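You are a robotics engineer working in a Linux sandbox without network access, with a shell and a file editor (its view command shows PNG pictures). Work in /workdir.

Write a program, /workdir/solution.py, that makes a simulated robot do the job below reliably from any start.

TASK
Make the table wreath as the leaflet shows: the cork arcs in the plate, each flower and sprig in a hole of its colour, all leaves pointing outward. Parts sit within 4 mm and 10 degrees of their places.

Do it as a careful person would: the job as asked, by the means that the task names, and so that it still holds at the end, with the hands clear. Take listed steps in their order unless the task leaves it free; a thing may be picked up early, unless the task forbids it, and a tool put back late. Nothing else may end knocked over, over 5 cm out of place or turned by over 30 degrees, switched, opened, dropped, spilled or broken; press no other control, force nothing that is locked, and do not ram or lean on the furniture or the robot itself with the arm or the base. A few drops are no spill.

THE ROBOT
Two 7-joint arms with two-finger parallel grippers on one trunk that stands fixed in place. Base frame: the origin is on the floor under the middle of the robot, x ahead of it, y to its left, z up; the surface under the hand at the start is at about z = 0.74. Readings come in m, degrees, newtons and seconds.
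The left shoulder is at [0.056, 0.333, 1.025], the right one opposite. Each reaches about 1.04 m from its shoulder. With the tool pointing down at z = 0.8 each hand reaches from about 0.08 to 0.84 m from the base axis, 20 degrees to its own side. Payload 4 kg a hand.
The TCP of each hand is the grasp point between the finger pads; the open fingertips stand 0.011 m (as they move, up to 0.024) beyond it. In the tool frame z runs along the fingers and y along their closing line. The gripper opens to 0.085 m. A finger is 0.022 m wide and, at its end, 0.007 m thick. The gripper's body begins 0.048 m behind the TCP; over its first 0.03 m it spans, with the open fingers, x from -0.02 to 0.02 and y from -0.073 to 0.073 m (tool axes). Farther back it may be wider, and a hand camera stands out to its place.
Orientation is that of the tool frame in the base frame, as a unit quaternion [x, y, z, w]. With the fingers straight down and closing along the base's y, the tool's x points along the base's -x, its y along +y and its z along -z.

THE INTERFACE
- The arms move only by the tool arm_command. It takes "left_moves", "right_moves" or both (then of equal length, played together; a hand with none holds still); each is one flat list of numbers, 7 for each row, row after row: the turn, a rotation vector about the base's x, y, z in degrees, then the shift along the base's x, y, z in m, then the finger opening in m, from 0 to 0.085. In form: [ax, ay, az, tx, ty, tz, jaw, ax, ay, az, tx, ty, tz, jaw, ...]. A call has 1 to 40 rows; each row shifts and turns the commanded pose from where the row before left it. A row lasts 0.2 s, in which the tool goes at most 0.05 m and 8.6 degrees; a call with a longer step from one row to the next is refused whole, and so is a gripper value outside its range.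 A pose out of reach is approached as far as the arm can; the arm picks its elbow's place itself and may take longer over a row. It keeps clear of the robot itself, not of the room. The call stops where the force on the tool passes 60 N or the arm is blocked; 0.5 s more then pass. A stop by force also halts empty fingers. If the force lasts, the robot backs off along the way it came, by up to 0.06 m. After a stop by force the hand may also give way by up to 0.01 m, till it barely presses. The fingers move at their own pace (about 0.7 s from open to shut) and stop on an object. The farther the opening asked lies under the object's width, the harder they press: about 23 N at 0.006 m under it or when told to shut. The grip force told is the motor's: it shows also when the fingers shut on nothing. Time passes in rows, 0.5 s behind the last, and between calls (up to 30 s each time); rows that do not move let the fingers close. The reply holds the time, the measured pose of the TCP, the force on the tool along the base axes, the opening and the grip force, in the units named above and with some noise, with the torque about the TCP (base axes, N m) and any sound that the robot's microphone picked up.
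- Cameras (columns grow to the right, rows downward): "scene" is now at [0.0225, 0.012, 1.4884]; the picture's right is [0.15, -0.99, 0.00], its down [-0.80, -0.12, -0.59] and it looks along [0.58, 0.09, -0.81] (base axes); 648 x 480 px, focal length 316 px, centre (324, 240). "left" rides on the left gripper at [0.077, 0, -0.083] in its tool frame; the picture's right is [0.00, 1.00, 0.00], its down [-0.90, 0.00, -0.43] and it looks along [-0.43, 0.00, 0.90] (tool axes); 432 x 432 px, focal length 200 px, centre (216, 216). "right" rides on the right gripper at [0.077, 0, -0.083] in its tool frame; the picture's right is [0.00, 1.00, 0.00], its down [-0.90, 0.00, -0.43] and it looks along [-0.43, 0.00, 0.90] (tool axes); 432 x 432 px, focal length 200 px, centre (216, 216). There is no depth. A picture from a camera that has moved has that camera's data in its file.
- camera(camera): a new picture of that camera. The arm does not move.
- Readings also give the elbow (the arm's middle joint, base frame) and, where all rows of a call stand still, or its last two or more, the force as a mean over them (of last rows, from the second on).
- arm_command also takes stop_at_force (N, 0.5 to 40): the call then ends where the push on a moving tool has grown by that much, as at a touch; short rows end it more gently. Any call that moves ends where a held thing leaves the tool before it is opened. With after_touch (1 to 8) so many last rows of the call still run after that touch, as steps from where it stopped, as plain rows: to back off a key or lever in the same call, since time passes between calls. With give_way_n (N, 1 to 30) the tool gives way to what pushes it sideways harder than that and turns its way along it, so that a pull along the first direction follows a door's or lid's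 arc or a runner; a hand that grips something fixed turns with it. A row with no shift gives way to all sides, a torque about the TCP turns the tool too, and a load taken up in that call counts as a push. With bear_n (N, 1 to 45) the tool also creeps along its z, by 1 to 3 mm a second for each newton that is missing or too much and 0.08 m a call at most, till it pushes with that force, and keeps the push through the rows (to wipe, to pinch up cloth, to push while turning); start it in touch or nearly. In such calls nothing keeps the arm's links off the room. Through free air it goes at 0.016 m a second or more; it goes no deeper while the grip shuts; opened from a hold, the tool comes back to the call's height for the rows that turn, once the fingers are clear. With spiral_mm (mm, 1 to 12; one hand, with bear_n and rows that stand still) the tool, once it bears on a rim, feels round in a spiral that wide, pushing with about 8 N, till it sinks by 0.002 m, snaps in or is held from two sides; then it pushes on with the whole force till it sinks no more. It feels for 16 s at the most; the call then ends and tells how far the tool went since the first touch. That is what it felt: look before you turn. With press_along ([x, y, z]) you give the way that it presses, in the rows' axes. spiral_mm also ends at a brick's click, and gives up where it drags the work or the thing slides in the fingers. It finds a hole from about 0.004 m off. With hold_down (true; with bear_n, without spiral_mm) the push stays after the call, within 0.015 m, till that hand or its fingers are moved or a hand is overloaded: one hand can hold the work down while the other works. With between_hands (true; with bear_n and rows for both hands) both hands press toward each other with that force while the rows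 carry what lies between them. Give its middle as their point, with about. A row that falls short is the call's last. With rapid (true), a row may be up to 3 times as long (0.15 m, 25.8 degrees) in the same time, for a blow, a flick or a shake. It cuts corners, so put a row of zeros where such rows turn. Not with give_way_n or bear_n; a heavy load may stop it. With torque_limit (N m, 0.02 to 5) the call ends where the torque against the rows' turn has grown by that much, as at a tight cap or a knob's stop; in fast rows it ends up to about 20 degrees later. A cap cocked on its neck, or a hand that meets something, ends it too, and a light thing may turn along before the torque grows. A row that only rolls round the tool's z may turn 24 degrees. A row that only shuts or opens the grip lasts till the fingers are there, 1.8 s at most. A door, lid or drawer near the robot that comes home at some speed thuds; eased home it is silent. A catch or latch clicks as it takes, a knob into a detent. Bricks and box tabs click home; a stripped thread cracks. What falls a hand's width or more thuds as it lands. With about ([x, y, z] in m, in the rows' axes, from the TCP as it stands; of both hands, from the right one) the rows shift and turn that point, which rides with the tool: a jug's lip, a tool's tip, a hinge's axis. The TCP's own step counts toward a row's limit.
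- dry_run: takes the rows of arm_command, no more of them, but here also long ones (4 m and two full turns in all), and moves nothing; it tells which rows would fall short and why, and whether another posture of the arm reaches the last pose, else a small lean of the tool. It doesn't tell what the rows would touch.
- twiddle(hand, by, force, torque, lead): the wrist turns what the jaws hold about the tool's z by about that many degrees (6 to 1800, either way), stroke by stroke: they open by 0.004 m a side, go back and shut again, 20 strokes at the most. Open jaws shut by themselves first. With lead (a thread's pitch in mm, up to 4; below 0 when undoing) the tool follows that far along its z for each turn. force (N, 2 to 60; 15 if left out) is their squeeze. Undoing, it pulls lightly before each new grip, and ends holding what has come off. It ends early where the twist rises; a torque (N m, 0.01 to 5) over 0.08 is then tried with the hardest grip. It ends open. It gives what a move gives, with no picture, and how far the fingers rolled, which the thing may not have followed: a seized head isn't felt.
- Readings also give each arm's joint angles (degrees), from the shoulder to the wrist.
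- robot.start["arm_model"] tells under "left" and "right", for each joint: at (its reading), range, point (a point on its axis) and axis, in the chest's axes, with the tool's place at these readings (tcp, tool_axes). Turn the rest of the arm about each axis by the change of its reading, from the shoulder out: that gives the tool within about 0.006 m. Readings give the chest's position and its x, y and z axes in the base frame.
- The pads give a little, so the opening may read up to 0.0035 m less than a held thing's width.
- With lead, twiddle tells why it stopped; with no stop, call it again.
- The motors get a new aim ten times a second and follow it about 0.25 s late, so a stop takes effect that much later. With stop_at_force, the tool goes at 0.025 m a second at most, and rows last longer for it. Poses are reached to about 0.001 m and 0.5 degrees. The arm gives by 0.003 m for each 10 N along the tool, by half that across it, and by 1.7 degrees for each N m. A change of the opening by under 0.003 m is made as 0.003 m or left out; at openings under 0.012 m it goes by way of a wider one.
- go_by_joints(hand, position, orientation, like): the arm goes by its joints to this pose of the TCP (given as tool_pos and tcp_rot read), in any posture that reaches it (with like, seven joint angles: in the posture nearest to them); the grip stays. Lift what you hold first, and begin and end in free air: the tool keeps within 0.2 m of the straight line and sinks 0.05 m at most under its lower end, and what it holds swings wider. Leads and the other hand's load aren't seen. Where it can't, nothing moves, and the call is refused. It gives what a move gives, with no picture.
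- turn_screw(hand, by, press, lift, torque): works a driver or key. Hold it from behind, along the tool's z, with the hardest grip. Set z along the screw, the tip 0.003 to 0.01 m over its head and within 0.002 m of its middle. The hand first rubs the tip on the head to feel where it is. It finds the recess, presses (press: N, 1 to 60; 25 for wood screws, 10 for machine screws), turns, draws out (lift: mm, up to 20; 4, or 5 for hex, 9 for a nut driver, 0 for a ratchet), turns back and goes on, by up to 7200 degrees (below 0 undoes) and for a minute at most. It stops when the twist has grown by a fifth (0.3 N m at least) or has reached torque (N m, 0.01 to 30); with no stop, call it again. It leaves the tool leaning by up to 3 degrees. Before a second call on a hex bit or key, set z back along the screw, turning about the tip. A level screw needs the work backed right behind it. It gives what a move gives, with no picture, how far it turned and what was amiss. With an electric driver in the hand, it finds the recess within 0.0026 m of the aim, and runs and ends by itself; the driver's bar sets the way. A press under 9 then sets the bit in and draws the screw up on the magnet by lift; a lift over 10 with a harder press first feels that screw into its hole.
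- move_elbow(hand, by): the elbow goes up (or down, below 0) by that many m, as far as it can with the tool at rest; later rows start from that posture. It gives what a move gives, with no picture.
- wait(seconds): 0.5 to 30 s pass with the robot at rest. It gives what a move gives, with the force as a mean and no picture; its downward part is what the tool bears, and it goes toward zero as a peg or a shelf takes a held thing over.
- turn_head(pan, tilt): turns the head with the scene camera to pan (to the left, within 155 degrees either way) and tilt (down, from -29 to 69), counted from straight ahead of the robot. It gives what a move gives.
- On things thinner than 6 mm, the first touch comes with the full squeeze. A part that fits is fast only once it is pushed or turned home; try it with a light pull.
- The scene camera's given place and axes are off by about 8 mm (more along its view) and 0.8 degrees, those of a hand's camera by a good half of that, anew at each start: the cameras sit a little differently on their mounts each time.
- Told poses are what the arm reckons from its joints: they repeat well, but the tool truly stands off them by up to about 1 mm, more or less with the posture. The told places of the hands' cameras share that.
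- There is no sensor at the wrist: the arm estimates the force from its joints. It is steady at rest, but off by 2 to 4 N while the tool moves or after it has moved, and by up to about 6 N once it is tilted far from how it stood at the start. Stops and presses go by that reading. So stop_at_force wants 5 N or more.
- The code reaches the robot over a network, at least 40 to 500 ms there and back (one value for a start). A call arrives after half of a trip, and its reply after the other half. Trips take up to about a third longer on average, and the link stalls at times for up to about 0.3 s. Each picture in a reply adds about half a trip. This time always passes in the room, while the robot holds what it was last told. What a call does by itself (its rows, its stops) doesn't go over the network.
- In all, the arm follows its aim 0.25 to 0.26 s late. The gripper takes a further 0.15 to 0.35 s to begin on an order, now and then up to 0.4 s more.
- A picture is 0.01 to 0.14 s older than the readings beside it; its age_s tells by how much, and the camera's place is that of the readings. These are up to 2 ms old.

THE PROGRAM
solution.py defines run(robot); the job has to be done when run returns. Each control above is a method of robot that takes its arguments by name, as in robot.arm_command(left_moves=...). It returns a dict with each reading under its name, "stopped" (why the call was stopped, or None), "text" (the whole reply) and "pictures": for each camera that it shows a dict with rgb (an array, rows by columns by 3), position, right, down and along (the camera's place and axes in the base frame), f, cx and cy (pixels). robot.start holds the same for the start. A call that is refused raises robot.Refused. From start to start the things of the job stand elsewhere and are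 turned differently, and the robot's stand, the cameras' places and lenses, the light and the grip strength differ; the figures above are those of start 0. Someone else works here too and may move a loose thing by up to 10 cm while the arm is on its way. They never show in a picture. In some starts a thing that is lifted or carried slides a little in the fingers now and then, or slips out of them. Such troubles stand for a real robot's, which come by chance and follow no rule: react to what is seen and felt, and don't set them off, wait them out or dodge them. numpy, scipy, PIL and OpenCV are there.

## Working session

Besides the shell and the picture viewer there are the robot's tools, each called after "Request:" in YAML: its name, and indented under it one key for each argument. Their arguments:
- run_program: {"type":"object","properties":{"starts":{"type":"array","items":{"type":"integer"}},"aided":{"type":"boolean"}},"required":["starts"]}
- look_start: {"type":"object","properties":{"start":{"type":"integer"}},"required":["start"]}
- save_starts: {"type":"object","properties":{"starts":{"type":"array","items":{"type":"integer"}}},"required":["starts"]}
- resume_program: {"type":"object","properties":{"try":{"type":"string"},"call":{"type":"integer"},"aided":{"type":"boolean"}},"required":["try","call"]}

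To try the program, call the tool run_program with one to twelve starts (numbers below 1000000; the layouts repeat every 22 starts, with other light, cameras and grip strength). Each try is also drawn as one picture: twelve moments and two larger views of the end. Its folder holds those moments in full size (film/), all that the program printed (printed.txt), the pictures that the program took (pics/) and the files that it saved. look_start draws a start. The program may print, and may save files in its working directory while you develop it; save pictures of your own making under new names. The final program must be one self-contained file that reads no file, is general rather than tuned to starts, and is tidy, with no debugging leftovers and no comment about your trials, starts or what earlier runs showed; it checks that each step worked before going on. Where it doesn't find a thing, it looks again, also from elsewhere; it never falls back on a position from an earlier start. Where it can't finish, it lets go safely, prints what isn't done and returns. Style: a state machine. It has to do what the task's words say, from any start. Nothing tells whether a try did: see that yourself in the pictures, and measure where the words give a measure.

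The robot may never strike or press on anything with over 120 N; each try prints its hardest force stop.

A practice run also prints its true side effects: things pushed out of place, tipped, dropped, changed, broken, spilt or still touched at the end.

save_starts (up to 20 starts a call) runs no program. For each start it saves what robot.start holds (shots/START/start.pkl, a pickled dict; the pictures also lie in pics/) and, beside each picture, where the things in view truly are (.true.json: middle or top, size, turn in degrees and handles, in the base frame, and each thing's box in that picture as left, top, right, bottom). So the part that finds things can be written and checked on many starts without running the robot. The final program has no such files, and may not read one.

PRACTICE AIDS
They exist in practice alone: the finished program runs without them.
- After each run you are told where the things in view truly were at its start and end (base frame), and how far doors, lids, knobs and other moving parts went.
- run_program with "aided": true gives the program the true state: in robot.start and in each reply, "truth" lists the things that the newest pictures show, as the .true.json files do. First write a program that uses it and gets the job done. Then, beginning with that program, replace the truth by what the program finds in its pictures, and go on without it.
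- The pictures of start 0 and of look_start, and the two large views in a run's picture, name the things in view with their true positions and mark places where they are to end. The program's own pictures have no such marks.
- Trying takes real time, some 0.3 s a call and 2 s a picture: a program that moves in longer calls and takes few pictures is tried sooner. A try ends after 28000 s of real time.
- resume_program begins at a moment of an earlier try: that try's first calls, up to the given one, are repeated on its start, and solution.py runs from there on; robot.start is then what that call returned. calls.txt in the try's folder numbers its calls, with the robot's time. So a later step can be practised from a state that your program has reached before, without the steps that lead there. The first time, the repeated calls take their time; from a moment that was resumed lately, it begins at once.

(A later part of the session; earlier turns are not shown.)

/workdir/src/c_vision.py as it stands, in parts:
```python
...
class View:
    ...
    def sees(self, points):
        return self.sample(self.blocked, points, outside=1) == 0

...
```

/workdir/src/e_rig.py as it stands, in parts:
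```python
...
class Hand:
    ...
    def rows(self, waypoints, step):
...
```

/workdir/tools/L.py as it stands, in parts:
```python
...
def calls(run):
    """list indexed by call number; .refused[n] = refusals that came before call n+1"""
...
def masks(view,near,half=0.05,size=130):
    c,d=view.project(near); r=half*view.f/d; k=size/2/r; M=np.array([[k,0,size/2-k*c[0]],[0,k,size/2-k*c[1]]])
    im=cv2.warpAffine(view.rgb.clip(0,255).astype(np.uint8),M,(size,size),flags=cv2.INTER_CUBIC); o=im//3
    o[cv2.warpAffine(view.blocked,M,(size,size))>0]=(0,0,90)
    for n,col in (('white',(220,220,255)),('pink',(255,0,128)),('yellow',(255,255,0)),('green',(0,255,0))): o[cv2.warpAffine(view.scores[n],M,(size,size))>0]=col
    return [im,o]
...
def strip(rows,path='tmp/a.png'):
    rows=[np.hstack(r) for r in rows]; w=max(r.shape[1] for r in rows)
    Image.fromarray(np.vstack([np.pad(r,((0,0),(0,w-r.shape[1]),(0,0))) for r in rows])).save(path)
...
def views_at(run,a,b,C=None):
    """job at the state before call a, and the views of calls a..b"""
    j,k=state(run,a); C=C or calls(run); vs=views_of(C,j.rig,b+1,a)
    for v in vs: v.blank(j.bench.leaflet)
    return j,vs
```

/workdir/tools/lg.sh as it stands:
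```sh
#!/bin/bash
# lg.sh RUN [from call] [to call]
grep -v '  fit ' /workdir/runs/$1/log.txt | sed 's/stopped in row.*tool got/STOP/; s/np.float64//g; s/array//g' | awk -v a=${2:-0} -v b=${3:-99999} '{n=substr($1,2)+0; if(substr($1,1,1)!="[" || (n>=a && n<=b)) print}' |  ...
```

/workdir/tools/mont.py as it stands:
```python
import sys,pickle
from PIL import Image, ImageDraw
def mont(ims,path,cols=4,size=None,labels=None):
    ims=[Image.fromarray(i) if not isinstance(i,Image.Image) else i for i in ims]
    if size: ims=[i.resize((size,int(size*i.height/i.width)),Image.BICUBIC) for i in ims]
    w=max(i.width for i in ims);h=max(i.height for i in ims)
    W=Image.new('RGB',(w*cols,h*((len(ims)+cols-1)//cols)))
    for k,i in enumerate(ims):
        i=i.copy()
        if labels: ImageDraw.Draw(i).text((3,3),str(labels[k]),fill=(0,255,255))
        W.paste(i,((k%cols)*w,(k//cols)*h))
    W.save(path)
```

Request:
run_program:
  starts: [1,2,4,6,8,9,11,12,13,15,16,17]
  aided: true

```text
start 1: the program ran to its end; ended at 2224 s after 950 calls; force stops 0; side effects: none; picture: runs/018_start1/film.png
truly, at the start (base frame, m): wreath plate middle [0.501, -0.011, 0.748], turned 178.0 degrees; cork arc middle [0.453, 0.208, 0.752], turned -2.0 degrees; cork arc middle [0.665, 0.17, 0.752], turned 0.0 degrees; cork arc middle [0.464, -0.218, 0.752], turned 171.0 degrees; cork arc middle [0.734, -0.228, 0.752], turned 168.0 degrees; paper rose middle [0.754, 0.263, 0.765], turned 84.0 degrees; paper buttercup middle [0.497, 0.435, 0.765], turned -52.0 degrees; paper buttercup middle [0.665, 0.241, 0.765], turned 0.0 degrees; paper rose middle [0.4, 0.304, 0.765], turned -152.0 degrees; paper buttercup middle [0.734, 0.416, 0.765], turned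 -71.0 degrees; paper rose middle [0.599, 0.238, 0.765], turned -11.0 degrees; paper rose middle [0.638, 0.432, 0.765], turned 134.0 degrees; paper buttercup middle [0.696, -0.048, 0.765], turned 14.0 degrees; leaf sprig middle [0.457, -0.326, 0.768], turned 90.0 degrees; leaf sprig middle [0.532, -0.446, 0.761], turned -168.0 degrees; leaf sprig middle [0.391, -0.426, 0.761], turned 72.0 degrees
truly, at the end (base frame, m): wreath plate middle [0.501, -0.011, 0.748], turned 178.0 degrees; cork arc middle [0.44, -0.07, 0.76], turned 133.0 degrees; cork arc middle [0.443, 0.051, 0.76], turned 43.0 degrees; cork arc middle [0.558, -0.073, 0.76], turned -137.0 degrees; cork arc middle [0.565, 0.047, 0.76], turned -48.0 degrees; paper rose middle [0.422, -0.061, 0.778], turned 19.0 degrees; paper buttercup middle [0.409, 0.011, 0.778], turned -106.0 degrees; paper buttercup middle [0.525, 0.081, 0.778], turned 80.0 degrees; paper rose middle [0.452, 0.069, 0.778], turned 69.0 degrees; paper buttercup middle [0.592, -0.032, 0.778], turned 161.0 degrees; paper rose middle [0.582, 0.038, 0.778], turned 20.0 degrees; paper rose middle [0.55, -0.09, 0.778], turned -34.0 degrees; paper buttercup middle [0.48, -0.104, 0.778], turned 60.0 degrees; leaf sprig middle [0.521, -0.132, 0.775], turned -79.0 degrees; leaf sprig middle [0.575, 0.089, 0.775], turned 55.0 degrees; leaf sprig middle [0.38, -0.033, 0.775], turned -167.0 degrees
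[364] fetch_part: the sprig does not lie as it seemed to | [690] fetch_part: the fingers did not get round the crown | [724] plant: the buttercup did not go into its hole | [743] plant: the buttercup did not go into its hole | [847] fetch_part: the buttercup is not where it was | [852] fetch_part: no way to take the buttercup | ...9... | [932] adjust: no way to set the sprig right | [947] Not done: 1 part(s) awry real 2042

start 2: the program ran to its end; ended at 1918 s after 848 calls; force stops 0; side effects: none; picture: runs/018_start2/film.png
truly, at the start (base frame, m): wreath plate middle [0.521, 0.067, 0.748], turned -94.0 degrees; cork arc middle [0.407, 0.275, 0.752], turned -9.0 degrees; cork arc middle [0.615, 0.27, 0.752], turned 0.0 degrees; cork arc middle [0.415, -0.128, 0.752], turned 177.0 degrees; cork arc middle [0.617, -0.116, 0.752], turned 179.0 degrees; paper rose middle [0.505, 0.522, 0.765], turned 1.0 degrees; paper buttercup middle [0.56, 0.337, 0.765], turned 96.0 degrees; paper buttercup middle [0.588, 0.553, 0.765], turned 43.0 degrees; paper rose middle [0.701, 0.196, 0.765], turned -98.0 degrees; paper buttercup middle [0.341, 0.428, 0.765], turned -19.0 degrees; paper rose middle [0.348, 0.118, 0.765], turned -99.0 degrees; paper rose middle [0.679, 0.548, 0.765], turned -113.0 degrees; paper buttercup middle [0.388, 0.535, 0.765], turned 9.0 degrees; leaf sprig middle [0.407, -0.226, 0.768], turned 90.0 degrees; leaf sprig middle [0.43, -0.359, 0.761], turned -155.0 degrees; leaf sprig middle [0.776, -0.282, 0.761], turned -138.0 degrees
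truly, at the end (base frame, m): wreath plate middle [0.521, 0.067, 0.748], turned -94.0 degrees; cork arc middle [0.463, 0.131, 0.76], turned 41.0 degrees; cork arc middle [0.584, 0.122, 0.76], turned -49.0 degrees; cork arc middle [0.456, 0.011, 0.76], turned 131.0 degrees; cork arc middle [0.575, 0.003, 0.76], turned -139.0 degrees; paper rose middle [0.438, 0.021, 0.778], turned -27.0 degrees; paper buttercup middle [0.544, 0.157, 0.778], turned 161.0 degrees; paper buttercup middle [0.495, -0.023, 0.778], turned 33.0 degrees; paper rose middle [0.472, 0.149, 0.778], turned -151.0 degrees; paper buttercup middle [0.428, 0.092, 0.778], turned -139.0 degrees; paper rose middle [0.601, 0.113, 0.778], turned -81.0 degrees; paper rose middle [0.566, -0.014, 0.778], turned 75.0 degrees; paper buttercup middle [0.61, 0.043, 0.778], turned -128.0 degrees; leaf sprig middle [0.502, 0.19, 0.775], turned 100.0 degrees; leaf sprig middle [0.421, 0.142, 0.775], turned 143.0 degrees; leaf sprig middle [0.642, 0.082, 0.775], turned 8.0 degrees
[120] fetch_arc: the fingers did not get round the arc | [847] The wreath is made. real 1781

start 4: the program ran to its end; ended at 2576 s after 1076 calls; force stops 0; side effects: none; picture: runs/018_start4/film.png
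truly, at the start (base frame, m): wreath plate middle [0.473, -0.032, 0.748], turned 1.0 degrees; cork arc middle [0.428, 0.142, 0.752], turned 0.0 degrees; cork arc middle [0.692, 0.174, 0.752], turned -3.0 degrees; cork arc middle [0.403, -0.222, 0.752], turned 176.0 degrees; cork arc middle [0.604, -0.216, 0.752], turned -173.0 degrees; paper rose middle [0.408, 0.356, 0.771], turned 90.0 degrees; paper buttercup middle [0.346, 0.428, 0.765], turned 138.0 degrees; paper buttercup middle [0.781, 0.419, 0.765], turned 169.0 degrees; paper rose middle [0.436, 0.433, 0.765], turned 20.0 degrees; paper buttercup middle [0.556, 0.165, 0.765], turned -37.0 degrees; paper rose middle [0.346, 0.3, 0.765], turned 174.0 degrees; paper rose middle [0.595, 0.426, 0.765], turned 109.0 degrees; paper buttercup middle [0.8, 0.287, 0.765], turned 44.0 degrees; leaf sprig middle [0.329, -0.331, 0.761], turned -63.0 degrees; leaf sprig middle [0.34, -0.467, 0.761], turned -73.0 degrees; leaf sprig middle [0.516, -0.31, 0.753], turned 17.0 degrees
truly, at the end (base frame, m): wreath plate middle [0.474, -0.032, 0.748], turned 1.0 degrees; cork arc middle [0.535, 0.029, 0.76], turned -44.0 degrees; cork arc middle [0.414, 0.026, 0.76], turned 46.0 degrees; cork arc middle [0.416, -0.094, 0.76], turned 136.0 degrees; cork arc middle [0.537, -0.091, 0.76], turned -134.0 degrees; paper rose middle [0.553, 0.021, 0.778], turned 32.0 degrees; paper buttercup middle [0.568, -0.049, 0.778], turned 8.0 degrees; paper buttercup middle [0.459, -0.125, 0.778], turned -116.0 degrees; paper rose middle [0.398, -0.086, 0.778], turned -76.0 degrees; paper buttercup middle [0.493, 0.06, 0.778], turned -26.0 degrees; paper rose middle [0.422, 0.044, 0.778], turned 71.0 degrees; paper rose middle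 [0.53, -0.11, 0.778], turned -35.0 degrees; paper buttercup middle [0.383, -0.016, 0.778], turned -39.0 degrees; leaf sprig middle [0.502, -0.153, 0.775], turned -77.0 degrees; leaf sprig middle [0.596, -0.006, 0.775], turned 14.0 degrees; leaf sprig middle [0.448, 0.087, 0.775], turned 105.0 degrees
[825] plant: the plate is not to be seen | [846] plant: the plate is not to be seen | [866] plant: the plate is not to be seen | [887] plant: the plate is not to be seen | [909] plant: the plate is not to be seen | [929] plant: the plate is not to be seen | ...9... | [973] plant: the plate is not to be seen | [1072] The wreath is made. real 2325

start 6: the program ran to its end; ended at 1787 s after 798 calls; force stops 0; side effects: none; picture: runs/018_start6/film.png
truly, at the start (base frame, m): wreath plate middle [0.492, 0.082, 0.748], turned -90.0 degrees; cork arc middle [0.376, 0.26, 0.752], turned 3.0 degrees; cork arc middle [0.565, 0.27, 0.752], turned 0.0 degrees; cork arc middle [0.364, -0.111, 0.752], turned 165.0 degrees; cork arc middle [0.578, -0.109, 0.752], turned 179.0 degrees; paper rose middle [0.281, 0.498, 0.765], turned -115.0 degrees; paper buttercup middle [0.592, 0.341, 0.765], turned 93.0 degrees; paper buttercup middle [0.619, 0.52, 0.765], turned -85.0 degrees; paper rose middle [0.452, 0.343, 0.765], turned -150.0 degrees; paper buttercup middle [0.509, 0.518, 0.765], turned 165.0 degrees; paper rose middle [0.283, 0.412, 0.765], turned -44.0 degrees; paper rose middle [0.69, 0.41, 0.765], turned 59.0 degrees; paper buttercup middle [0.367, 0.528, 0.765], turned -82.0 degrees; leaf sprig middle [0.528, -0.398, 0.761], turned -9.0 degrees; leaf sprig middle [0.33, -0.353, 0.761], turned -146.0 degrees; leaf sprig middle [0.34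, -0.204, 0.761], turned -129.0 degrees
truly, at the end (base frame, m): wreath plate middle [0.492, 0.082, 0.748], turned -90.0 degrees; cork arc middle [0.431, 0.142, 0.76], turned 45.0 degrees; cork arc middle [0.553, 0.143, 0.76], turned -45.0 degrees; cork arc middle [0.432, 0.022, 0.76], turned 135.0 degrees; cork arc middle [0.551, 0.022, 0.76], turned -135.0 degrees; paper rose middle [0.543, 0.004, 0.778], turned 70.0 degrees; paper buttercup middle [0.511, 0.176, 0.778], turned 162.0 degrees; paper buttercup middle [0.399, 0.101, 0.778], turned 158.0 degrees; paper rose middle [0.571, 0.136, 0.778], turned -110.0 degrees; paper buttercup middle [0.583, 0.064, 0.778], turned 98.0 degrees; paper rose middle [0.414, 0.03, 0.778], turned -134.0 degrees; paper rose middle [0.439, 0.16, 0.778], turned 12.0 degrees; paper buttercup middle [0.474, -0.01, 0.778], turned -125.0 degrees; leaf sprig middle [0.372, 0.058, 0.775], turned -168.0 degrees; leaf sprig middle [0.613, 0.108, 0.775], turned 13.0 degrees; leaf sprig middle [0.467, 0.203, 0.775], turned 104.0 degrees
[796] The wreath is made. real 1684

start 8: the program ran to its end; ended at 1892 s after 866 calls; force stops 0; side effects: none; picture: runs/018_start8/film.png
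truly, at the start (base frame, m): wreath plate middle [0.481, 0.07, 0.748], turned -87.0 degrees; cork arc middle [0.384, 0.277, 0.752], turned 1.0 degrees; cork arc middle [0.598, 0.277, 0.752], turned 3.0 degrees; cork arc middle [0.352, -0.12, 0.752], turned 177.0 degrees; cork arc middle [0.553, -0.115, 0.752], turned 177.0 degrees; paper rose middle [0.358, 0.456, 0.771], turned 90.0 degrees; paper buttercup middle [0.398, 0.526, 0.765], turned 4.0 degrees; paper buttercup middle [0.342, 0.329, 0.759], turned 7.0 degrees; paper rose middle [0.329, 0.54, 0.765], turned -165.0 degrees; paper buttercup middle [0.279, 0.433, 0.765], turned -30.0 degrees; paper rose middle [0.469, 0.538, 0.765], turned 55.0 degrees; paper rose middle [0.713, 0.413, 0.765], turned -67.0 degrees; paper buttercup middle [0.643, 0.525, 0.765], turned 31.0 degrees; leaf sprig middle [0.422, -0.217, 0.762], turned -136.0 degrees; leaf sprig middle [0.334, -0.36, 0.761], turned -154.0 degrees; leaf sprig middle [0.705, -0.208, 0.761], turned 117.0 degrees
truly, at the end (base frame, m): wreath plate middle [0.481, 0.07, 0.748], turned -87.0 degrees; cork arc middle [0.417, 0.127, 0.76], turned 48.0 degrees; cork arc middle [0.537, 0.133, 0.76], turned -42.0 degrees; cork arc middle [0.424, 0.007, 0.76], turned 138.0 degrees; cork arc middle [0.543, 0.013, 0.76], turned -131.0 degrees; paper rose middle [0.556, 0.126, 0.778], turned 0.0 degrees; paper buttercup middle [0.386, 0.083, 0.778], turned -87.0 degrees; paper buttercup middle [0.573, 0.057, 0.778], turned 28.0 degrees; paper rose middle [0.537, -0.005, 0.778], turned 28.0 degrees; paper buttercup middle [0.494, 0.163, 0.778], turned 142.0 degrees; paper rose middle [0.405, 0.014, 0.778], turned 1.0 degrees; paper rose middle [0.423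, 0.145, 0.778], turned 150.0 degrees; paper buttercup middle [0.467, -0.023, 0.778], turned -15.0 degrees; leaf sprig middle [0.543, 0.176, 0.775], turned 60.0 degrees; leaf sprig middle [0.374, 0.132, 0.775], turned 150.0 degrees; leaf sprig middle [0.449, 0.189, 0.775], turned 106.0 degrees
[760] plant: the buttercup did not go into its hole | [862] The wreath is made. real 1766

start 9: the program ran to its end; ended at 2041 s after 850 calls; force stops 0; side effects: none; picture: runs/018_start9/film.png
truly, at the start (base frame, m): wreath plate middle [0.524, -0.029, 0.748], turned -5.0 degrees; cork arc middle [0.376, 0.167, 0.752], turned 1.0 degrees; cork arc middle [0.559, 0.163, 0.752], turned -2.0 degrees; cork arc middle [0.352, -0.233, 0.752], turned 170.0 degrees; cork arc middle [0.585, -0.216, 0.752], turned -179.0 degrees; paper rose middle [0.496, 0.234, 0.765], turned -92.0 degrees; paper buttercup middle [0.3, 0.277, 0.765], turned -37.0 degrees; paper buttercup middle [0.327, 0.426, 0.765], turned 30.0 degrees; paper rose middle [0.433, 0.284, 0.771], turned -90.0 degrees; paper buttercup middle [0.471, 0.427, 0.765], turned 36.0 degrees; paper rose middle [0.346, 0.025, 0.765], turned -33.0 degrees; paper rose middle [0.542, 0.395, 0.765], turned -127.0 degrees; paper buttercup middle [0.753, 0.35, 0.765], turned 0.0 degrees; leaf sprig middle [0.295, -0.095, 0.761], turned -38.0 degrees; leaf sprig middle [0.364, -0.464, 0.761], turned -94.0 degrees; leaf sprig middle [0.459, -0.498, 0.761], turned 7.0 degrees
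truly, at the end (base frame, m): wreath plate middle [0.524, -0.029, 0.748], turned -5.0 degrees; cork arc middle [0.47, 0.037, 0.76], turned 40.0 degrees; cork arc middle [0.59, 0.025, 0.76], turned -50.0 degrees; cork arc middle [0.46, -0.084, 0.76], turned 130.0 degrees; cork arc middle [0.58, -0.093, 0.76], turned -140.0 degrees; paper rose middle [0.48, 0.054, 0.778], turned -137.0 degrees; paper buttercup middle [0.616, -0.054, 0.778], turned -125.0 degrees; paper buttercup middle [0.499, -0.119, 0.778], turned -161.0 degrees; paper rose middle [0.443, -0.075, 0.778], turned -135.0 degrees; paper buttercup middle [0.435, -0.002, 0.778], turned -29.0 degrees; paper rose middle [0.607, 0.016, 0.778], turned 24.0 degrees; paper rose middle [0.571, -0.11, 0.778], turned 162.0 degrees; paper buttercup middle [0.551, 0.061, 0.778], turned -44.0 degrees; leaf sprig middle [0.602, 0.067, 0.775], turned 52.0 degrees; leaf sprig middle [0.448, -0.125, 0.775], turned -130.0 degrees; leaf sprig middle [0.54, -0.151, 0.775], turned -81.0 degrees
[846] The wreath is made. real 1904

start 11: the program ran to its end; ended at 2443 s after 1041 calls; force stops 0; side effects: none; picture: runs/018_start11/film.png
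truly, at the start (base frame, m): wreath plate middle [0.543, 0.016, 0.748], turned -92.0 degrees; cork arc middle [0.434, 0.218, 0.752], turned 0.0 degrees; cork arc middle [0.659, 0.195, 0.752], turned -2.0 degrees; cork arc middle [0.425, -0.17, 0.752], turned -180.0 degrees; cork arc middle [0.61, -0.173, 0.752], turned 179.0 degrees; paper rose middle [0.522, 0.47, 0.765], turned 115.0 degrees; paper buttercup middle [0.345, 0.396, 0.765], turned -144.0 degrees; paper buttercup middle [0.388, 0.268, 0.763], turned 155.0 degrees; paper rose middle [0.346, 0.465, 0.765], turned 83.0 degrees; paper buttercup middle [0.762, 0.339, 0.765], turned -42.0 degrees; paper rose middle [0.585, 0.268, 0.765], turned 176.0 degrees; paper rose middle [0.427, 0.497, 0.765], turned -158.0 degrees; paper buttercup middle [0.704, 0.47, 0.765], turned 126.0 degrees; leaf sprig middle [0.333, -0.002, 0.761], turned -98.0 degrees; leaf sprig middle [0.39, -0.436, 0.761], turned 9.0 degrees; leaf sprig middle [0.405, -0.258, 0.754], turned 9.0 degrees
truly, at the end (base frame, m): wreath plate middle [0.543, 0.016, 0.748], turned -92.0 degrees; cork arc middle [0.606, 0.073, 0.76], turned -47.0 degrees; cork arc middle [0.486, 0.078, 0.76], turned 43.0 degrees; cork arc middle [0.602, -0.046, 0.76], turned -137.0 degrees; cork arc middle [0.482, -0.042, 0.76], turned 133.0 degrees; paper rose middle [0.593, -0.064, 0.778], turned 69.0 degrees; paper buttercup middle [0.453, 0.038, 0.778], turned 120.0 degrees; paper buttercup middle [0.565, 0.107, 0.778], turned -91.0 degrees; paper rose middle [0.495, 0.096, 0.778], turned -55.0 degrees; paper buttercup middle [0.636, -0.005, 0.778], turned -139.0 degrees; paper rose middle [0.624, 0.065, 0.778], turned -160.0 degrees; paper rose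 middle [0.464, -0.033, 0.778], turned 97.0 degrees; paper buttercup middle [0.522, -0.075, 0.778], turned 178.0 degrees; leaf sprig middle [0.564, -0.105, 0.775], turned -80.0 degrees; leaf sprig middle [0.472, -0.084, 0.775], turned -124.0 degrees; leaf sprig middle [0.423, -0.004, 0.775], turned -169.0 degrees
[308] fetch_part: the thing has left the fingers | [450] plant: the sprig has slid in the fingers | [484] fetch_part: the thing has left the fingers | [679] HEARD: thud | [688] inspect: the thing has left the fingers | [961] plant: the buttercup did not go into its hole | ...7... | [961] plant: the buttercup did not go into its hole | [1033] The wreath is made. real 2193

start 12: the program ran to its end; ended at 1885 s after 848 calls; force stops 0; side effects: none; picture: runs/018_start12/film.png
truly, at the start (base frame, m): wreath plate middle [0.445, 0.02, 0.748], turned -94.0 degrees; cork arc middle [0.31, 0.22, 0.752], turned 6.0 degrees; cork arc middle [0.518, 0.212, 0.752], turned 4.0 degrees; cork arc middle [0.335, -0.169, 0.752], turned 179.0 degrees; cork arc middle [0.539, -0.187, 0.752], turned 173.0 degrees; paper rose middle [0.45, 0.475, 0.765], turned 106.0 degrees; paper buttercup middle [0.624, 0.309, 0.765], turned 52.0 degrees; paper buttercup middle [0.374, 0.443, 0.765], turned -37.0 degrees; paper rose middle [0.434, 0.289, 0.765], turned 90.0 degrees; paper buttercup middle [0.292, 0.471, 0.765], turned -32.0 degrees; paper rose middle [0.241, 0.388, 0.765], turned -102.0 degrees; paper rose middle [0.545, 0.501, 0.765], turned 109.0 degrees; paper buttercup middle [0.533, 0.287, 0.765], turned -168.0 degrees; leaf sprig middle [0.27, -0.274, 0.761], turned 54.0 degrees; leaf sprig middle [0.258, -0.39, 0.761], turned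 -137.0 degrees; leaf sprig middle [0.382, -0.276, 0.768], turned 90.0 degrees
truly, at the end (base frame, m): wreath plate middle [0.445, 0.02, 0.748], turned -94.0 degrees; cork arc middle [0.38, -0.036, 0.76], turned 131.0 degrees; cork arc middle [0.51, 0.076, 0.76], turned -49.0 degrees; cork arc middle [0.39, 0.084, 0.76], turned 41.0 degrees; cork arc middle [0.501, -0.044, 0.76], turned -139.0 degrees; paper rose middle [0.399, 0.101, 0.778], turned -59.0 degrees; paper buttercup middle [0.355, 0.044, 0.778], turned 43.0 degrees; paper buttercup middle [0.42, -0.071, 0.778], turned 43.0 degrees; paper rose middle [0.527, 0.067, 0.778], turned 111.0 degrees; paper buttercup middle [0.536, -0.004, 0.778], turned -155.0 degrees; paper rose middle [0.492, -0.062, 0.778], turned -158.0 degrees; paper rose middle [0.363, -0.027, 0.778], turned 34.0 degrees; paper buttercup middle [0.47, 0.111, 0.778], turned -94.0 degrees; leaf sprig middle [0.347, 0.094, 0.775], turned 146.0 degrees; leaf sprig middle [0.369, -0.078, 0.775], turned -127.0 degrees; leaf sprig middle [0.521, 0.118, 0.775], turned 53.0 degrees
[843] The wreath is made. real 1732

start 13: the program ran to its end; ended at 2056 s after 931 calls; force stops 0; side effects: none; picture: runs/018_start13/film.png
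truly, at the start (base frame, m): wreath plate middle [0.56, 0.015, 0.748], turned -96.0 degrees; cork arc middle [0.404, 0.234, 0.752], turned 14.0 degrees; cork arc middle [0.609, 0.231, 0.752], turned 8.0 degrees; cork arc middle [0.369, -0.04, 0.752], turned -94.0 degrees; cork arc middle [0.617, -0.174, 0.752], turned 179.0 degrees; paper rose middle [0.347, 0.084, 0.765], turned 76.0 degrees; paper buttercup middle [0.335, 0.456, 0.765], turned -125.0 degrees; paper buttercup middle [0.805, 0.409, 0.765], turned -142.0 degrees; paper rose middle [0.335, 0.365, 0.765], turned -2.0 degrees; paper buttercup middle [0.429, 0.488, 0.765], turned -63.0 degrees; paper rose middle [0.577, 0.471, 0.765], turned -12.0 degrees; paper rose middle [0.652, 0.487, 0.765], turned -136.0 degrees; paper buttercup middle [0.747, 0.33, 0.765], turned -67.0 degrees; leaf sprig middle [0.407, -0.276, 0.768], turned 90.0 degrees; leaf sprig middle [0.361, -0.428, 0.761], turned -55.0 degrees; leaf sprig middle [0.499, -0.256, 0.754], turned 15.0 degrees
truly, at the end (base frame, m): wreath plate middle [0.56, 0.015, 0.748], turned -96.0 degrees; cork arc middle [0.506, 0.081, 0.76], turned 39.0 degrees; cork arc middle [0.627, 0.068, 0.76], turned -50.0 degrees; cork arc middle [0.614, -0.052, 0.76], turned -141.0 degrees; cork arc middle [0.494, -0.039, 0.76], turned 129.0 degrees; paper rose middle [0.644, 0.058, 0.778], turned 97.0 degrees; paper buttercup middle [0.469, 0.042, 0.778], turned 152.0 degrees; paper buttercup middle [0.532, -0.076, 0.778], turned -8.0 degrees; paper rose middle [0.515, 0.098, 0.778], turned -151.0 degrees; paper buttercup middle [0.588, 0.103, 0.778], turned -109.0 degrees; paper rose middle [0.477, -0.03, 0.778], turned -90.0 degrees; paper rose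 middle [0.604, -0.07, 0.778], turned -145.0 degrees; paper buttercup middle [0.65, -0.014, 0.778], turned 149.0 degrees; leaf sprig middle [0.655, -0.065, 0.775], turned -40.0 degrees; leaf sprig middle [0.684, 0.027, 0.775], turned 8.0 degrees; leaf sprig middle [0.465, 0.094, 0.775], turned 139.0 degrees
[374] inspect: the held sprig does not show clearly | [382] inspect: the held sprig does not show clearly | [747] plant: the plate is not to be seen | [923] The wreath is made. real 1857

start 15: the program ran to its end; ended at 1854 s after 833 calls; force stops 0; side effects: none; picture: runs/018_start15/film.png
truly, at the start (base frame, m): wreath plate middle [0.459, -0.018, 0.748], turned -89.0 degrees; cork arc middle [0.371, 0.169, 0.752], turned 1.0 degrees; cork arc middle [0.561, 0.188, 0.752], turned -159.0 degrees; cork arc middle [0.386, -0.23, 0.752], turned 4.0 degrees; cork arc middle [0.568, -0.205, 0.752], turned 175.0 degrees; paper rose middle [0.354, 0.443, 0.765], turned -102.0 degrees; paper buttercup middle [0.298, 0.256, 0.765], turned -44.0 degrees; paper buttercup middle [0.434, 0.455, 0.765], turned 155.0 degrees; paper rose middle [0.282, 0.342, 0.765], turned 120.0 degrees; paper buttercup middle [0.512, 0.423, 0.765], turned 135.0 degrees; paper rose middle [0.72, 0.363, 0.765], turned -17.0 degrees; paper rose middle [0.43, 0.391, 0.765], turned -70.0 degrees; paper buttercup middle [0.796, 0.244, 0.765], turned 32.0 degrees; leaf sprig middle [0.501, -0.505, 0.761], turned 13.0 degrees; leaf sprig middle [0.338, -0.443, 0.761], turned 165.0 degrees; leaf sprig middle [0.432, -0.326, 0.768], turned 90.0 degrees
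truly, at the end (base frame, m): wreath plate middle [0.458, -0.018, 0.748], turned -89.0 degrees; cork arc middle [0.516, 0.044, 0.76], turned -44.0 degrees; cork arc middle [0.397, 0.042, 0.76], turned 46.0 degrees; cork arc middle [0.399, -0.08, 0.76], turned 136.0 degrees; cork arc middle [0.521, -0.076, 0.76], turned -134.0 degrees; paper rose middle [0.381, -0.072, 0.778], turned -157.0 degrees; paper buttercup middle [0.442, -0.111, 0.778], turned -124.0 degrees; paper buttercup middle [0.552, -0.033, 0.778], turned 52.0 degrees; paper rose middle [0.513, -0.094, 0.778], turned 73.0 degrees; paper buttercup middle [0.365, 0.0, 0.778], turned 110.0 degrees; paper rose middle [0.404, 0.06, 0.778], turned -174.0 degrees; paper rose middle [0.535, 0.036, 0.778], turned -137.0 degrees; paper buttercup middle [0.474, 0.075, 0.778], turned -99.0 degrees; leaf sprig middle [0.338, -0.046, 0.775], turned -164.0 degrees; leaf sprig middle [0.524, 0.086, 0.775], turned 57.0 degrees; leaf sprig middle [0.392, -0.122, 0.775], turned -122.0 degrees
[353] inspect: the held sprig does not show clearly | [830] The wreath is made. real 1720

start 16: the program ran to its end; ended at 1859 s after 837 calls; force stops 0; side effects: none; picture: runs/018_start16/film.png
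truly, at the start (base frame, m): wreath plate middle [0.477, -0.077, 0.748], turned -81.0 degrees; cork arc middle [0.475, 0.12, 0.752], turned 0.0 degrees; cork arc middle [0.711, -0.073, 0.752], turned -62.0 degrees; cork arc middle [0.464, -0.279, 0.752], turned -179.0 degrees; cork arc middle [0.665, -0.276, 0.752], turned 177.0 degrees; paper rose middle [0.396, 0.252, 0.765], turned -114.0 degrees; paper buttercup middle [0.519, 0.187, 0.765], turned -109.0 degrees; paper buttercup middle [0.743, 0.105, 0.765], turned -135.0 degrees; paper rose middle [0.44, 0.371, 0.765], turned 80.0 degrees; paper buttercup middle [0.665, 0.396, 0.765], turned 51.0 degrees; paper rose middle [0.522, 0.384, 0.765], turned 85.0 degrees; paper rose middle [0.765, 0.393, 0.765], turned -13.0 degrees; paper buttercup middle [0.826, 0.241, 0.765], turned -69.0 degrees; leaf sprig middle [0.403, -0.366, 0.76], turned 129.0 degrees; leaf sprig middle [0.434, -0.515, 0.761], turned -122.0 degrees; leaf sprig middle [0.532, -0.376, 0.768], turned 90.0 degrees
truly, at the end (base frame, m): wreath plate middle [0.477, -0.077, 0.748], turned -81.0 degrees; cork arc middle [0.526, -0.006, 0.76], turned -35.0 degrees; cork arc middle [0.406, -0.028, 0.76], turned 55.0 degrees; cork arc middle [0.545, -0.126, 0.76], turned -125.0 degrees; cork arc middle [0.426, -0.146, 0.76], turned 144.0 degrees; paper rose middle [0.411, -0.009, 0.778], turned -174.0 degrees; paper buttercup middle [0.48, 0.018, 0.778], turned -30.0 degrees; paper buttercup middle [0.382, -0.074, 0.778], turned -168.0 degrees; paper rose middle [0.546, -0.011, 0.778], turned 22.0 degrees; paper buttercup middle [0.473, -0.171, 0.778], turned 150.0 degrees; paper rose middle [0.407, -0.141, 0.778], turned 26.0 degrees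; paper rose middle [0.54, -0.145, 0.778], turned -155.0 degrees; paper buttercup middle [0.569, -0.08, 0.778], turned -146.0 degrees; leaf sprig middle [0.527, 0.037, 0.775], turned 66.0 degrees; leaf sprig middle [0.361, -0.12, 0.775], turned -158.0 degrees; leaf sprig middle [0.52, -0.192, 0.775], turned -68.0 degrees
[317] inspect: the held sprig does not show clearly | [325] inspect: the held sprig does not show clearly | [835] The wreath is made. real 1708

start 17: the program ran to its end; ended at 2461 s after 981 calls; force stops 0; side effects: none; picture: runs/018_start17/film.png
truly, at the start (base frame, m): wreath plate middle [0.623, -0.083, 0.748], turned -89.0 degrees; cork arc middle [0.511, 0.103, 0.752], turned 5.0 degrees; cork arc middle [0.735, 0.125, 0.752], turned -7.0 degrees; cork arc middle [0.437, -0.192, 0.752], turned -86.0 degrees; cork arc middle [0.806, -0.252, 0.752], turned 95.0 degrees; paper rose middle [0.428, 0.306, 0.765], turned -61.0 degrees; paper buttercup middle [0.696, 0.377, 0.765], turned -168.0 degrees; paper buttercup middle [0.858, 0.229, 0.765], turned 140.0 degrees; paper rose middle [0.58, 0.383, 0.765], turned -157.0 degrees; paper buttercup middle [0.533, 0.162, 0.765], turned 111.0 degrees; paper rose middle [0.844, 0.317, 0.765], turned 139.0 degrees; paper rose middle [0.463, 0.383, 0.765], turned 148.0 degrees; paper buttercup middle [0.608, 0.185, 0.765], turned 6.0 degrees; leaf sprig middle [0.472, -0.346, 0.756], turned 80.0 degrees; leaf sprig middle [0.433, -0.521, 0.761], turned -78.0 degrees; leaf sprig middle [0.548, -0.294, 0.761], turned -34.0 degrees
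truly, at the end (base frame, m): wreath plate middle [0.623, -0.083, 0.748], turned -89.0 degrees; cork arc middle [0.563, -0.022, 0.76], turned 46.0 degrees; cork arc middle [0.683, -0.022, 0.76], turned -44.0 degrees; cork arc middle [0.685, -0.141, 0.76], turned -134.0 degrees; cork arc middle [0.564, -0.145, 0.76], turned 136.0 degrees; paper rose middle [0.701, -0.03, 0.778], turned -37.0 degrees; paper buttercup middle [0.607, -0.176, 0.778], turned -172.0 degrees; paper buttercup middle [0.532, -0.065, 0.778], turned 39.0 degrees; paper rose middle [0.57, -0.004, 0.778], turned 75.0 degrees; paper buttercup middle [0.717, -0.099, 0.778], turned -43.0 degrees; paper rose middle [0.546, -0.137, 0.778], turned 75.0 degrees; paper rose middle [0.677, -0.159, 0.778], turned 149.0 degrees; paper buttercup middle [0.64, 0.008, 0.778], turned 76.0 degrees; leaf sprig middle [0.651, -0.202, 0.775], turned -76.0 degrees; leaf sprig middle [0.744, -0.057, 0.775], turned 12.0 degrees; leaf sprig middle [0.521, -0.014, 0.775], turned 145.0 degrees
[701] plant: the rose has slid in the fingers | [979] The wreath is made. real 2136
```

```bash
cd /workdir; for s in 1 2 4 6 8 9 11 12 13 15 16 17; do echo -n "S$s arcs: "; grep 'arc over' runs/018_start$s/log.txt | awk '{printf "%s ",$6}'; echo -n " | "; grep '   over' runs/018_start$s/log.txt | awk '{printf "%s ",($5>12?"X":".")}'; echo -n " | aside "; grep 'aside' runs/018_start$s/log.txt | awk '{printf "%.1f ",$5}'; echo; done; W=150 tools/lg.sh 018_start1 680 1000 | grep -v 'shift\|File\|^  \| fit \|lead\|\] [a-z_]*$\|yaws\|aside\|examine.*\(rose\|butter\)' | sed 's/ t[0-9]* r[0-9]*\]/]/; s/  */ /g; s/stopped.*got//'
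```

```text
S1 arcs: -0.9 -0.7 -0.3 -0.5  | . . . . . . . . . . . . . . . . . .  | aside 0.6 0.2 0.2 0.1 0.5 0.4 0.5 0.5 0.6 0.9 0.5 0.8 0.8 0.2 -0.1 0.7 0.5 0.6 
S2 arcs: -0.9 -1.0 -1.1 -0.4  | . . . . . . . . . . . . . . . .  | aside 0.6 0.1 -0.1 0.1 0.2 -0.0 -0.3 0.0 -0.1 -0.1 0.1 -0.1 -0.4 -0.1 -0.2 0.5 
S4 arcs: -1.0 -1.2 -1.0 -0.3  | . . . . . . . . . . . . . . . .  | aside 0.5 -1.0 -0.6 0.5 0.5 0.6 0.8 0.4 0.5 0.3 0.5 0.4 0.5 0.6 0.3 0.3 0.4 0.5 0.4 0.6 0.3 0.5 0.5 -0.9 
S6 arcs: -1.0 -0.9 -0.6 -1.3  | . . . . . . . . . . . . . . . .  | aside 0.9 0.7 0.9 0.7 0.7 0.9 0.7 1.1 0.9 1.0 0.7 0.9 1.1 0.5 0.8 1.0 
S8 arcs: -0.8 -1.0 -0.5 -0.7  | . . . . . . . . . . . . . . . . .  | aside -0.2 0.4 0.2 0.3 -0.2 0.5 0.2 0.3 0.4 0.3 -0.1 0.2 -0.0 0.3 0.6 0.4 0.4 
S9 arcs: -0.8 -0.2 -0.4 -0.7  | . . . . . . . . . . . . . . . .  | aside 0.3 0.7 0.5 0.8 0.6 0.5 0.7 0.6 0.5 0.8 0.7 0.6 -0.8 0.6 0.8 0.4 
S11 arcs: -0.8 -0.5 -1.0 -0.6  | . . . . . . . . . . . . . . . . .  | aside -0.6 1.2 1.1 -0.5 -0.7 0.6 0.7 0.9 0.8 1.0 -0.5 0.8 1.0 1.1 0.8 0.2 0.7 0.8 
S12 arcs: 8.8 -0.5 -0.7 -0.7 9.6 -0.5  | . . . . . . . . . . . . . . . .  | aside 0.8 1.2 1.0 0.5 0.8 0.7 0.8 0.8 0.6 0.6 0.9 0.7 0.4 0.8 0.8 0.9 
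S13 arcs: -1.0 -1.6 -0.8 -0.8  | . . . . . . . . . . . . X X . . . .  | aside -0.4 -0.4 -0.2 -0.9 -0.1 -0.2 -0.2 -1.0 -0.3 0.1 -0.4 -0.4 -0.2 -0.6 -1.0 -0.8 -1.0 -0.5 -0.2 
S15 arcs: -1.3 -0.6 -0.5 -0.4  | . . . . . . . . . . . . . . . .  | aside -1.2 -1.1 -0.7 -0.8 -0.5 -0.6 -0.6 -0.7 -0.5 -1.0 -0.8 -0.7 -0.6 -1.4 -0.7 -0.7 -0.8 
S16 arcs: -0.9 -0.3 -0.2 -0.7  | . . . . . . . . . . . . . . . .  | aside -0.8 -0.4 -0.1 -0.8 -0.8 -0.6 0.2 -0.1 -0.5 -0.3 -0.3 -0.5 -0.5 -0.3 -0.8 -0.7 -0.7 -0.5 
S17 arcs: 6.3 -0.4 -0.7 0.2 1.9  | . . . . . . . . . . . . . . . .  | aside 0.5 0.7 0.5 -0.6 0.6 0.3 0.3 0.5 0.3 0.7 0.7 0.2 -0.5 -0.8 0.7 0.5 0.2 
[688] gripped crown 0.0228 0.0 [-0.2 -0.1 0.6]
[690] fetch_part: the fingers did not get round the crown
[695] pick left crown -15 1.4 access [0.3] [ 8. 59. -23. 51. 32. 82. 48.]
[698] part buttercup [0.665 0.2414 0.776 ] 0 [503.72 0.85 0.01] [-0.1 -0.3 -0. ] [0. 0. 0.]
[706] gripped crown 0.0357 12.7 [-0.1 0.1 0.3]
[718] held tip [-0.7 -0.1 0.2] [0.62 0.01] [0. 0.01 0.01 0.01] mid [-0.1 -0. 13.5] moved [-0. -0.1 -0.2] [2.3 0.1 1.4]
[721] rings (0, 3) 3 1 [-0.1 0.3] [-0.1 0.3]
[724] over -0.9 None slide inf lateral [ 0.3 -0.1 0.9] [0. 0. 0.]
[724] plant: the buttercup did not go into its hole
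[736] held tip [-0. -0.2 0.1] [0.59 0.02] [0.02 0.03 0.01 0.01] mid [ 0.3 0. 13.2] moved [ 0.5 0. -0.3] [ 2.8 -1.5 12.7]
[739] rings (0, 3) 4 1 [ 0.4 -0.3] [ 0.4 -0.3]
[743] over -0.7 None slide inf lateral [-0.8 0.5 0.7] [0. 0. 0.]
[743] plant: the buttercup did not go into its hole
[753] held tip [ 0.1 -0. -0.1] [0.63 0.04] [0.08 0.03 0.06 0.01] mid [ 0.2 0. 13.5] moved [-0.2 0. 0.2] [-1.6 1.1 -6.3]
[756] rings (0, 3) 3 1 [ 1.1 -0.1] [ 1.1 -0.1]
[762] over -0.7 None slide 0.0 lateral [ 0.2 -0.2 0.7] [0. 0. 0.]
[770] pick left crown 0 0.3 access [0.] [-32. 35. -27. 101. 21. 48. 27.]
[773] part buttercup [0.4967 0.4348 0.7751] 0 [531.35 0.86 0. ] [-0. -0.2 0.5] [ 0. 0. -0.]
[780] gripped crown 0.0357 13.0 [-0.1 0.1 0.3]
[789] held tip [-0.7 0.4 0.3] [0.67 0.01] [0.01 0. 0.02 0.01] mid [ 0.2 -0.1 13. ] moved [ 0.3 -0.1 -0.7] [ 1.7 -2. -3.1]
[792] rings (1, 3) 2 1 [-0.4 -1. ] [-0.4 -1. ]
[798] over -0.5 None slide 0.0 lateral [0.2 0.1 0.5] [0. 0. 0.]
[807] pick left crown 0 1.0 access [0.] [-16. 63. -30. 42. 27. 78. -33.]
[810] part buttercup [0.7337 0.4161 0.7753] 1 [535.29 0.86 0. ] [-0.1 -0. 0.1] [-0. 0.3 -0. ]
[818] gripped crown 0.0357 12.5 [ 0.1 -0.2 0.2]
[827] held tip [-0.3 0.6 0.2] [0.66 0.01] [0.02 0. 0. 0. ] mid [ 0.6 -0.1 12.9] moved [ 0.5 -0.3 -0.9] [ 0.5 -2.9 4.6]
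[830] rings (3, 3) 2 1 [ 1.1 -0. ] [ 1.1 -0. ]
[835] over -0.9 None slide 0.0 lateral [ 0.2 -0. 0.9] [0. 0. 0.]
[847] fetch_part: the buttercup is not where it was
[852] fetch_part: no way to take the buttercup
[859] pick right stem 180 9.1 access [4.] [ 9. 57. -34. 58. 29. 72. -40.]
[862] part buttercup [ 0.6365 -0.0789 0.7543] 179 [668.85 0.86 0. ] [-0.2 0.3 -0.8] [-1.2 -1.6 4.9]
[866] gripped stem 0.0061 19.7 [ 0. 0.2 -0.4]
[867] handover crown 0 2.0 0.3 [ -6. 78. -45. 73. -51. 65. 12.] [-35. 58. -1. 120. -76. 89. -2.]
[873] held tip [0. 0. 0.] [0.59 0. ] [0.01 0. ] mid [ 0.8 0.1 48.5] moved [1. 0.5 1.6] [-0.4 0.5 0. ]
[880] gripped crown 0.0365 13.2 [0.6 0.2 0.3]
[885] REFUSED go_by_joints it found no way there; nothing moved
[892] held tip [0.1 0.7 0.1] [0.61 0.01] [0.01 0.01 0.01 0.01] mid [-0.7 0. 16.5] moved [-0.4 0.3 2.8] [-0.6 0.3 3.7]
[895] rings (2, 3) 1 1 [ 1. -1.] [ 1. -1.]
[901] over -1.2 None slide 0.6 lateral [0.4 0.1 1.2] [0. 0. 0.]
[918] examine (1, 0) sprig [0.76 0.01] [1. 1.5 0.7] 0.4 3.4 
[918] examine (3, 0) sprig [0.83 0.01] [-2.1 -0.1 0.2] 1.3 2.0 TRUE [0.521, -0.132, 0.775] {'tilt': 4} twist 1.8
[918] examine (2, 2) sprig [0.74 0.01] [-1.4 -0.7 1.4] 1.9 4.3 
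[918] examine (3, 2) sprig [0.75 0.01] [-1.4 -0.4 -0.2] -24.2 2.1 
[918] examine (0, 2) sprig [0.74 0.01] [0.8 0.2 1.8] 1.0 4.3 TRUE [0.575, 0.089, 0.775] {'tilt': 4} twist 0.8
[918] examine (1, 2) sprig [0.76 0.01] [0.2 1.2 1.3] 2.7 4.2 
[918] examine (0, 0) sprig [0.84 0.01] [ 1. -0.8 -0.2] 1.4 1.7 
[918] examine (2, 0) sprig [0.8 0.01] [-2.2 1.2 0.4] 3.3 1.2 TRUE [0.38, -0.033, 0.775] {'tilt': 4} twist 3.8
[918] adjust: no way to set the sprig right
[932] examine (1, 0) sprig [0.77 0.01] [0.7 1.4 0.7] 0.2 3.2 
[932] examine (3, 0) sprig [0.83 0.01] [-2. -0.1 -0.1] 1.3 1.7 TRUE [0.521, -0.132, 0.775] {'tilt': 4} twist 1.8
[932] examine (2, 2) sprig [0.74 0.01] [-1.4 -1. 1.2] 1.7 4.2 
[932] examine (3, 2) sprig [0.75 0.01] [-1.3 -0.3 -0.2] -24.3 2.1 
[932] examine (0, 2) sprig [0.74 0.01] [0.9 0.6 1. ] 0.9 3.8 TRUE [0.575, 0.089, 0.775] {'tilt': 4} twist 0.8
[932] examine (1, 2) sprig [0.76 0.01] [-0.1 1.1 2.7] 1.8 6.0 
[932] examine (0, 0) sprig [0.84 0.01] [ 1.2 -0.9 0.1] 1.4 2.1 
[932] examine (2, 0) sprig [0.81 0.01] [-2.4 1.1 0.7] 2.8 1.9 TRUE [0.38, -0.033, 0.775] {'tilt': 4} twist 3.8
[932] adjust: no way to set the sprig right
[946] examine (1, 0) sprig [0.76 0.01] [0.6 1.4 1.1] 0.3 3.5 
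[946] examine (3, 0) sprig [0.82 0.01] [-2.1 -0.2 0.6] 1.3 2.2 TRUE [0.521, -0.132, 0.775] {'tilt': 4} twist 1.8
[946] examine (2, 2) sprig [0.74 0.01] [-1.3 -1. 1.6] 1.3 4.4 
[946] examine (3, 2) sprig [0.74 0.01] [-1.5 0.2 -0.4] -24.6 1.2 
[946] examine (0, 2) sprig [0.74 0.01] [0.9 0.4 1.4] 1.0 3.8 TRUE [0.575, 0.089, 0.775] {'tilt': 4} twist 0.8
[946] examine (1, 2) sprig [0.75 0.01] [0.9 1.3 2. ] 2.7 5.2 
[946] examine (0, 0) sprig [0.84 0. ] [ 0.9 -0.9 -0.2] 1.4 1.6 
[946] examine (2, 0) sprig [0.8 0.01] [-2.2 1.1 0.2] 2.8 1.0 TRUE [0.38, -0.033, 0.775] {'tilt': 4} twist 3.8
[947] Not done: 1 part(s) awry
[947] END {'go_by_joints': (296, 741), 'camera': (272, 182), 'arm_command': (379, 456)} cpu 259
```

```bash
cd /workdir; grep 'examine (3, 2)' runs/018_start1/log.txt | cut -c1-110; W=150 tools/lg.sh 018_start1 675 690 | grep -v 'fit '; cat > tmp/t.py <<'E'
import sys; sys.path.insert(0,'tools')
from L import *
C=calls('018_start1'); last=None
for i,(n,kw,o) in enumerate(C):
    for t in o.get('truth') or []:
        if 'butter' in t['name'] and t['centre'][0]>0.6 and abs(t['centre'][1]+0.06)<0.1 and t['centre'][2]<0.777:
            k=(t['centre'],t['tilt'])
            if k!=last: print(i,n,k); last=k
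cams=[i for i in range(676,920) if C[i][0]=='camera' and (i<690 or 840<i<864 or 910<i)]
print(cams)
row=[];rows=[]
for i in cams:
    j,vs=views_at('018_start1',i,i,C); 
    if not vs[0].sees(np.array([[0.62,-0.07,0.77]]))[0]: continue
    im=masks(vs[0],np.array([0.63,-0.07,0.765]),0.085,216)[0].copy(); cv2.putText(im,str(i),(2,14),0,0.5,(255,255,0),1); row.append(im)
    if len(row)==6: rows.append(row); row=[]
strip(rows+([row] if row else []))
E
python3 tmp/t.py
```

```text
[311 t750 r887]   examine (3, 2) sprig [0.84 0.02] [ 0.1 -1.7  0.6] -3.6 5.6 
[524 t1242 r1265]   examine (3, 2) sprig [0.79 0.01] [-0.   0.1 -0.4] -2.5 1.3 
[918 t2128 r1975]   examine (3, 2) sprig [0.75 0.01] [-1.4 -0.4 -0.2] -24.2 2.1 
[932 t2172 r2005]   examine (3, 2) sprig [0.75 0.01] [-1.3 -0.3 -0.2] -24.3 2.1 
[946 t2215 r2035]   examine (3, 2) sprig [0.74 0.01] [-1.5  0.2 -0.4] -24.6 1.2 
[678 t1581 r1521]   part buttercup [ 0.6963 -0.0473  0.7761] 0 [551.56   0.87   0.  ] [-0.1  0.3  0. ] [-0. -0. -0.]
[688 t1595 r1529]   gripped crown 0.0228 0.0 [-0.2 -0.1  0.6]
[690 t1598 r1531] fetch_part: the fingers did not get round the crown
[690 t1598 r1531] fetch_part
0 start ([0.696, -0.048, 0.765], 0)
684 arm_command ([0.694, -0.049, 0.765], 7)
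685 arm_command ([0.637, -0.08, 0.765], 180)
[678, 842, 845, 847, 849, 852, 854, 856, 859, 862, 911, 914, 916, 918]
```

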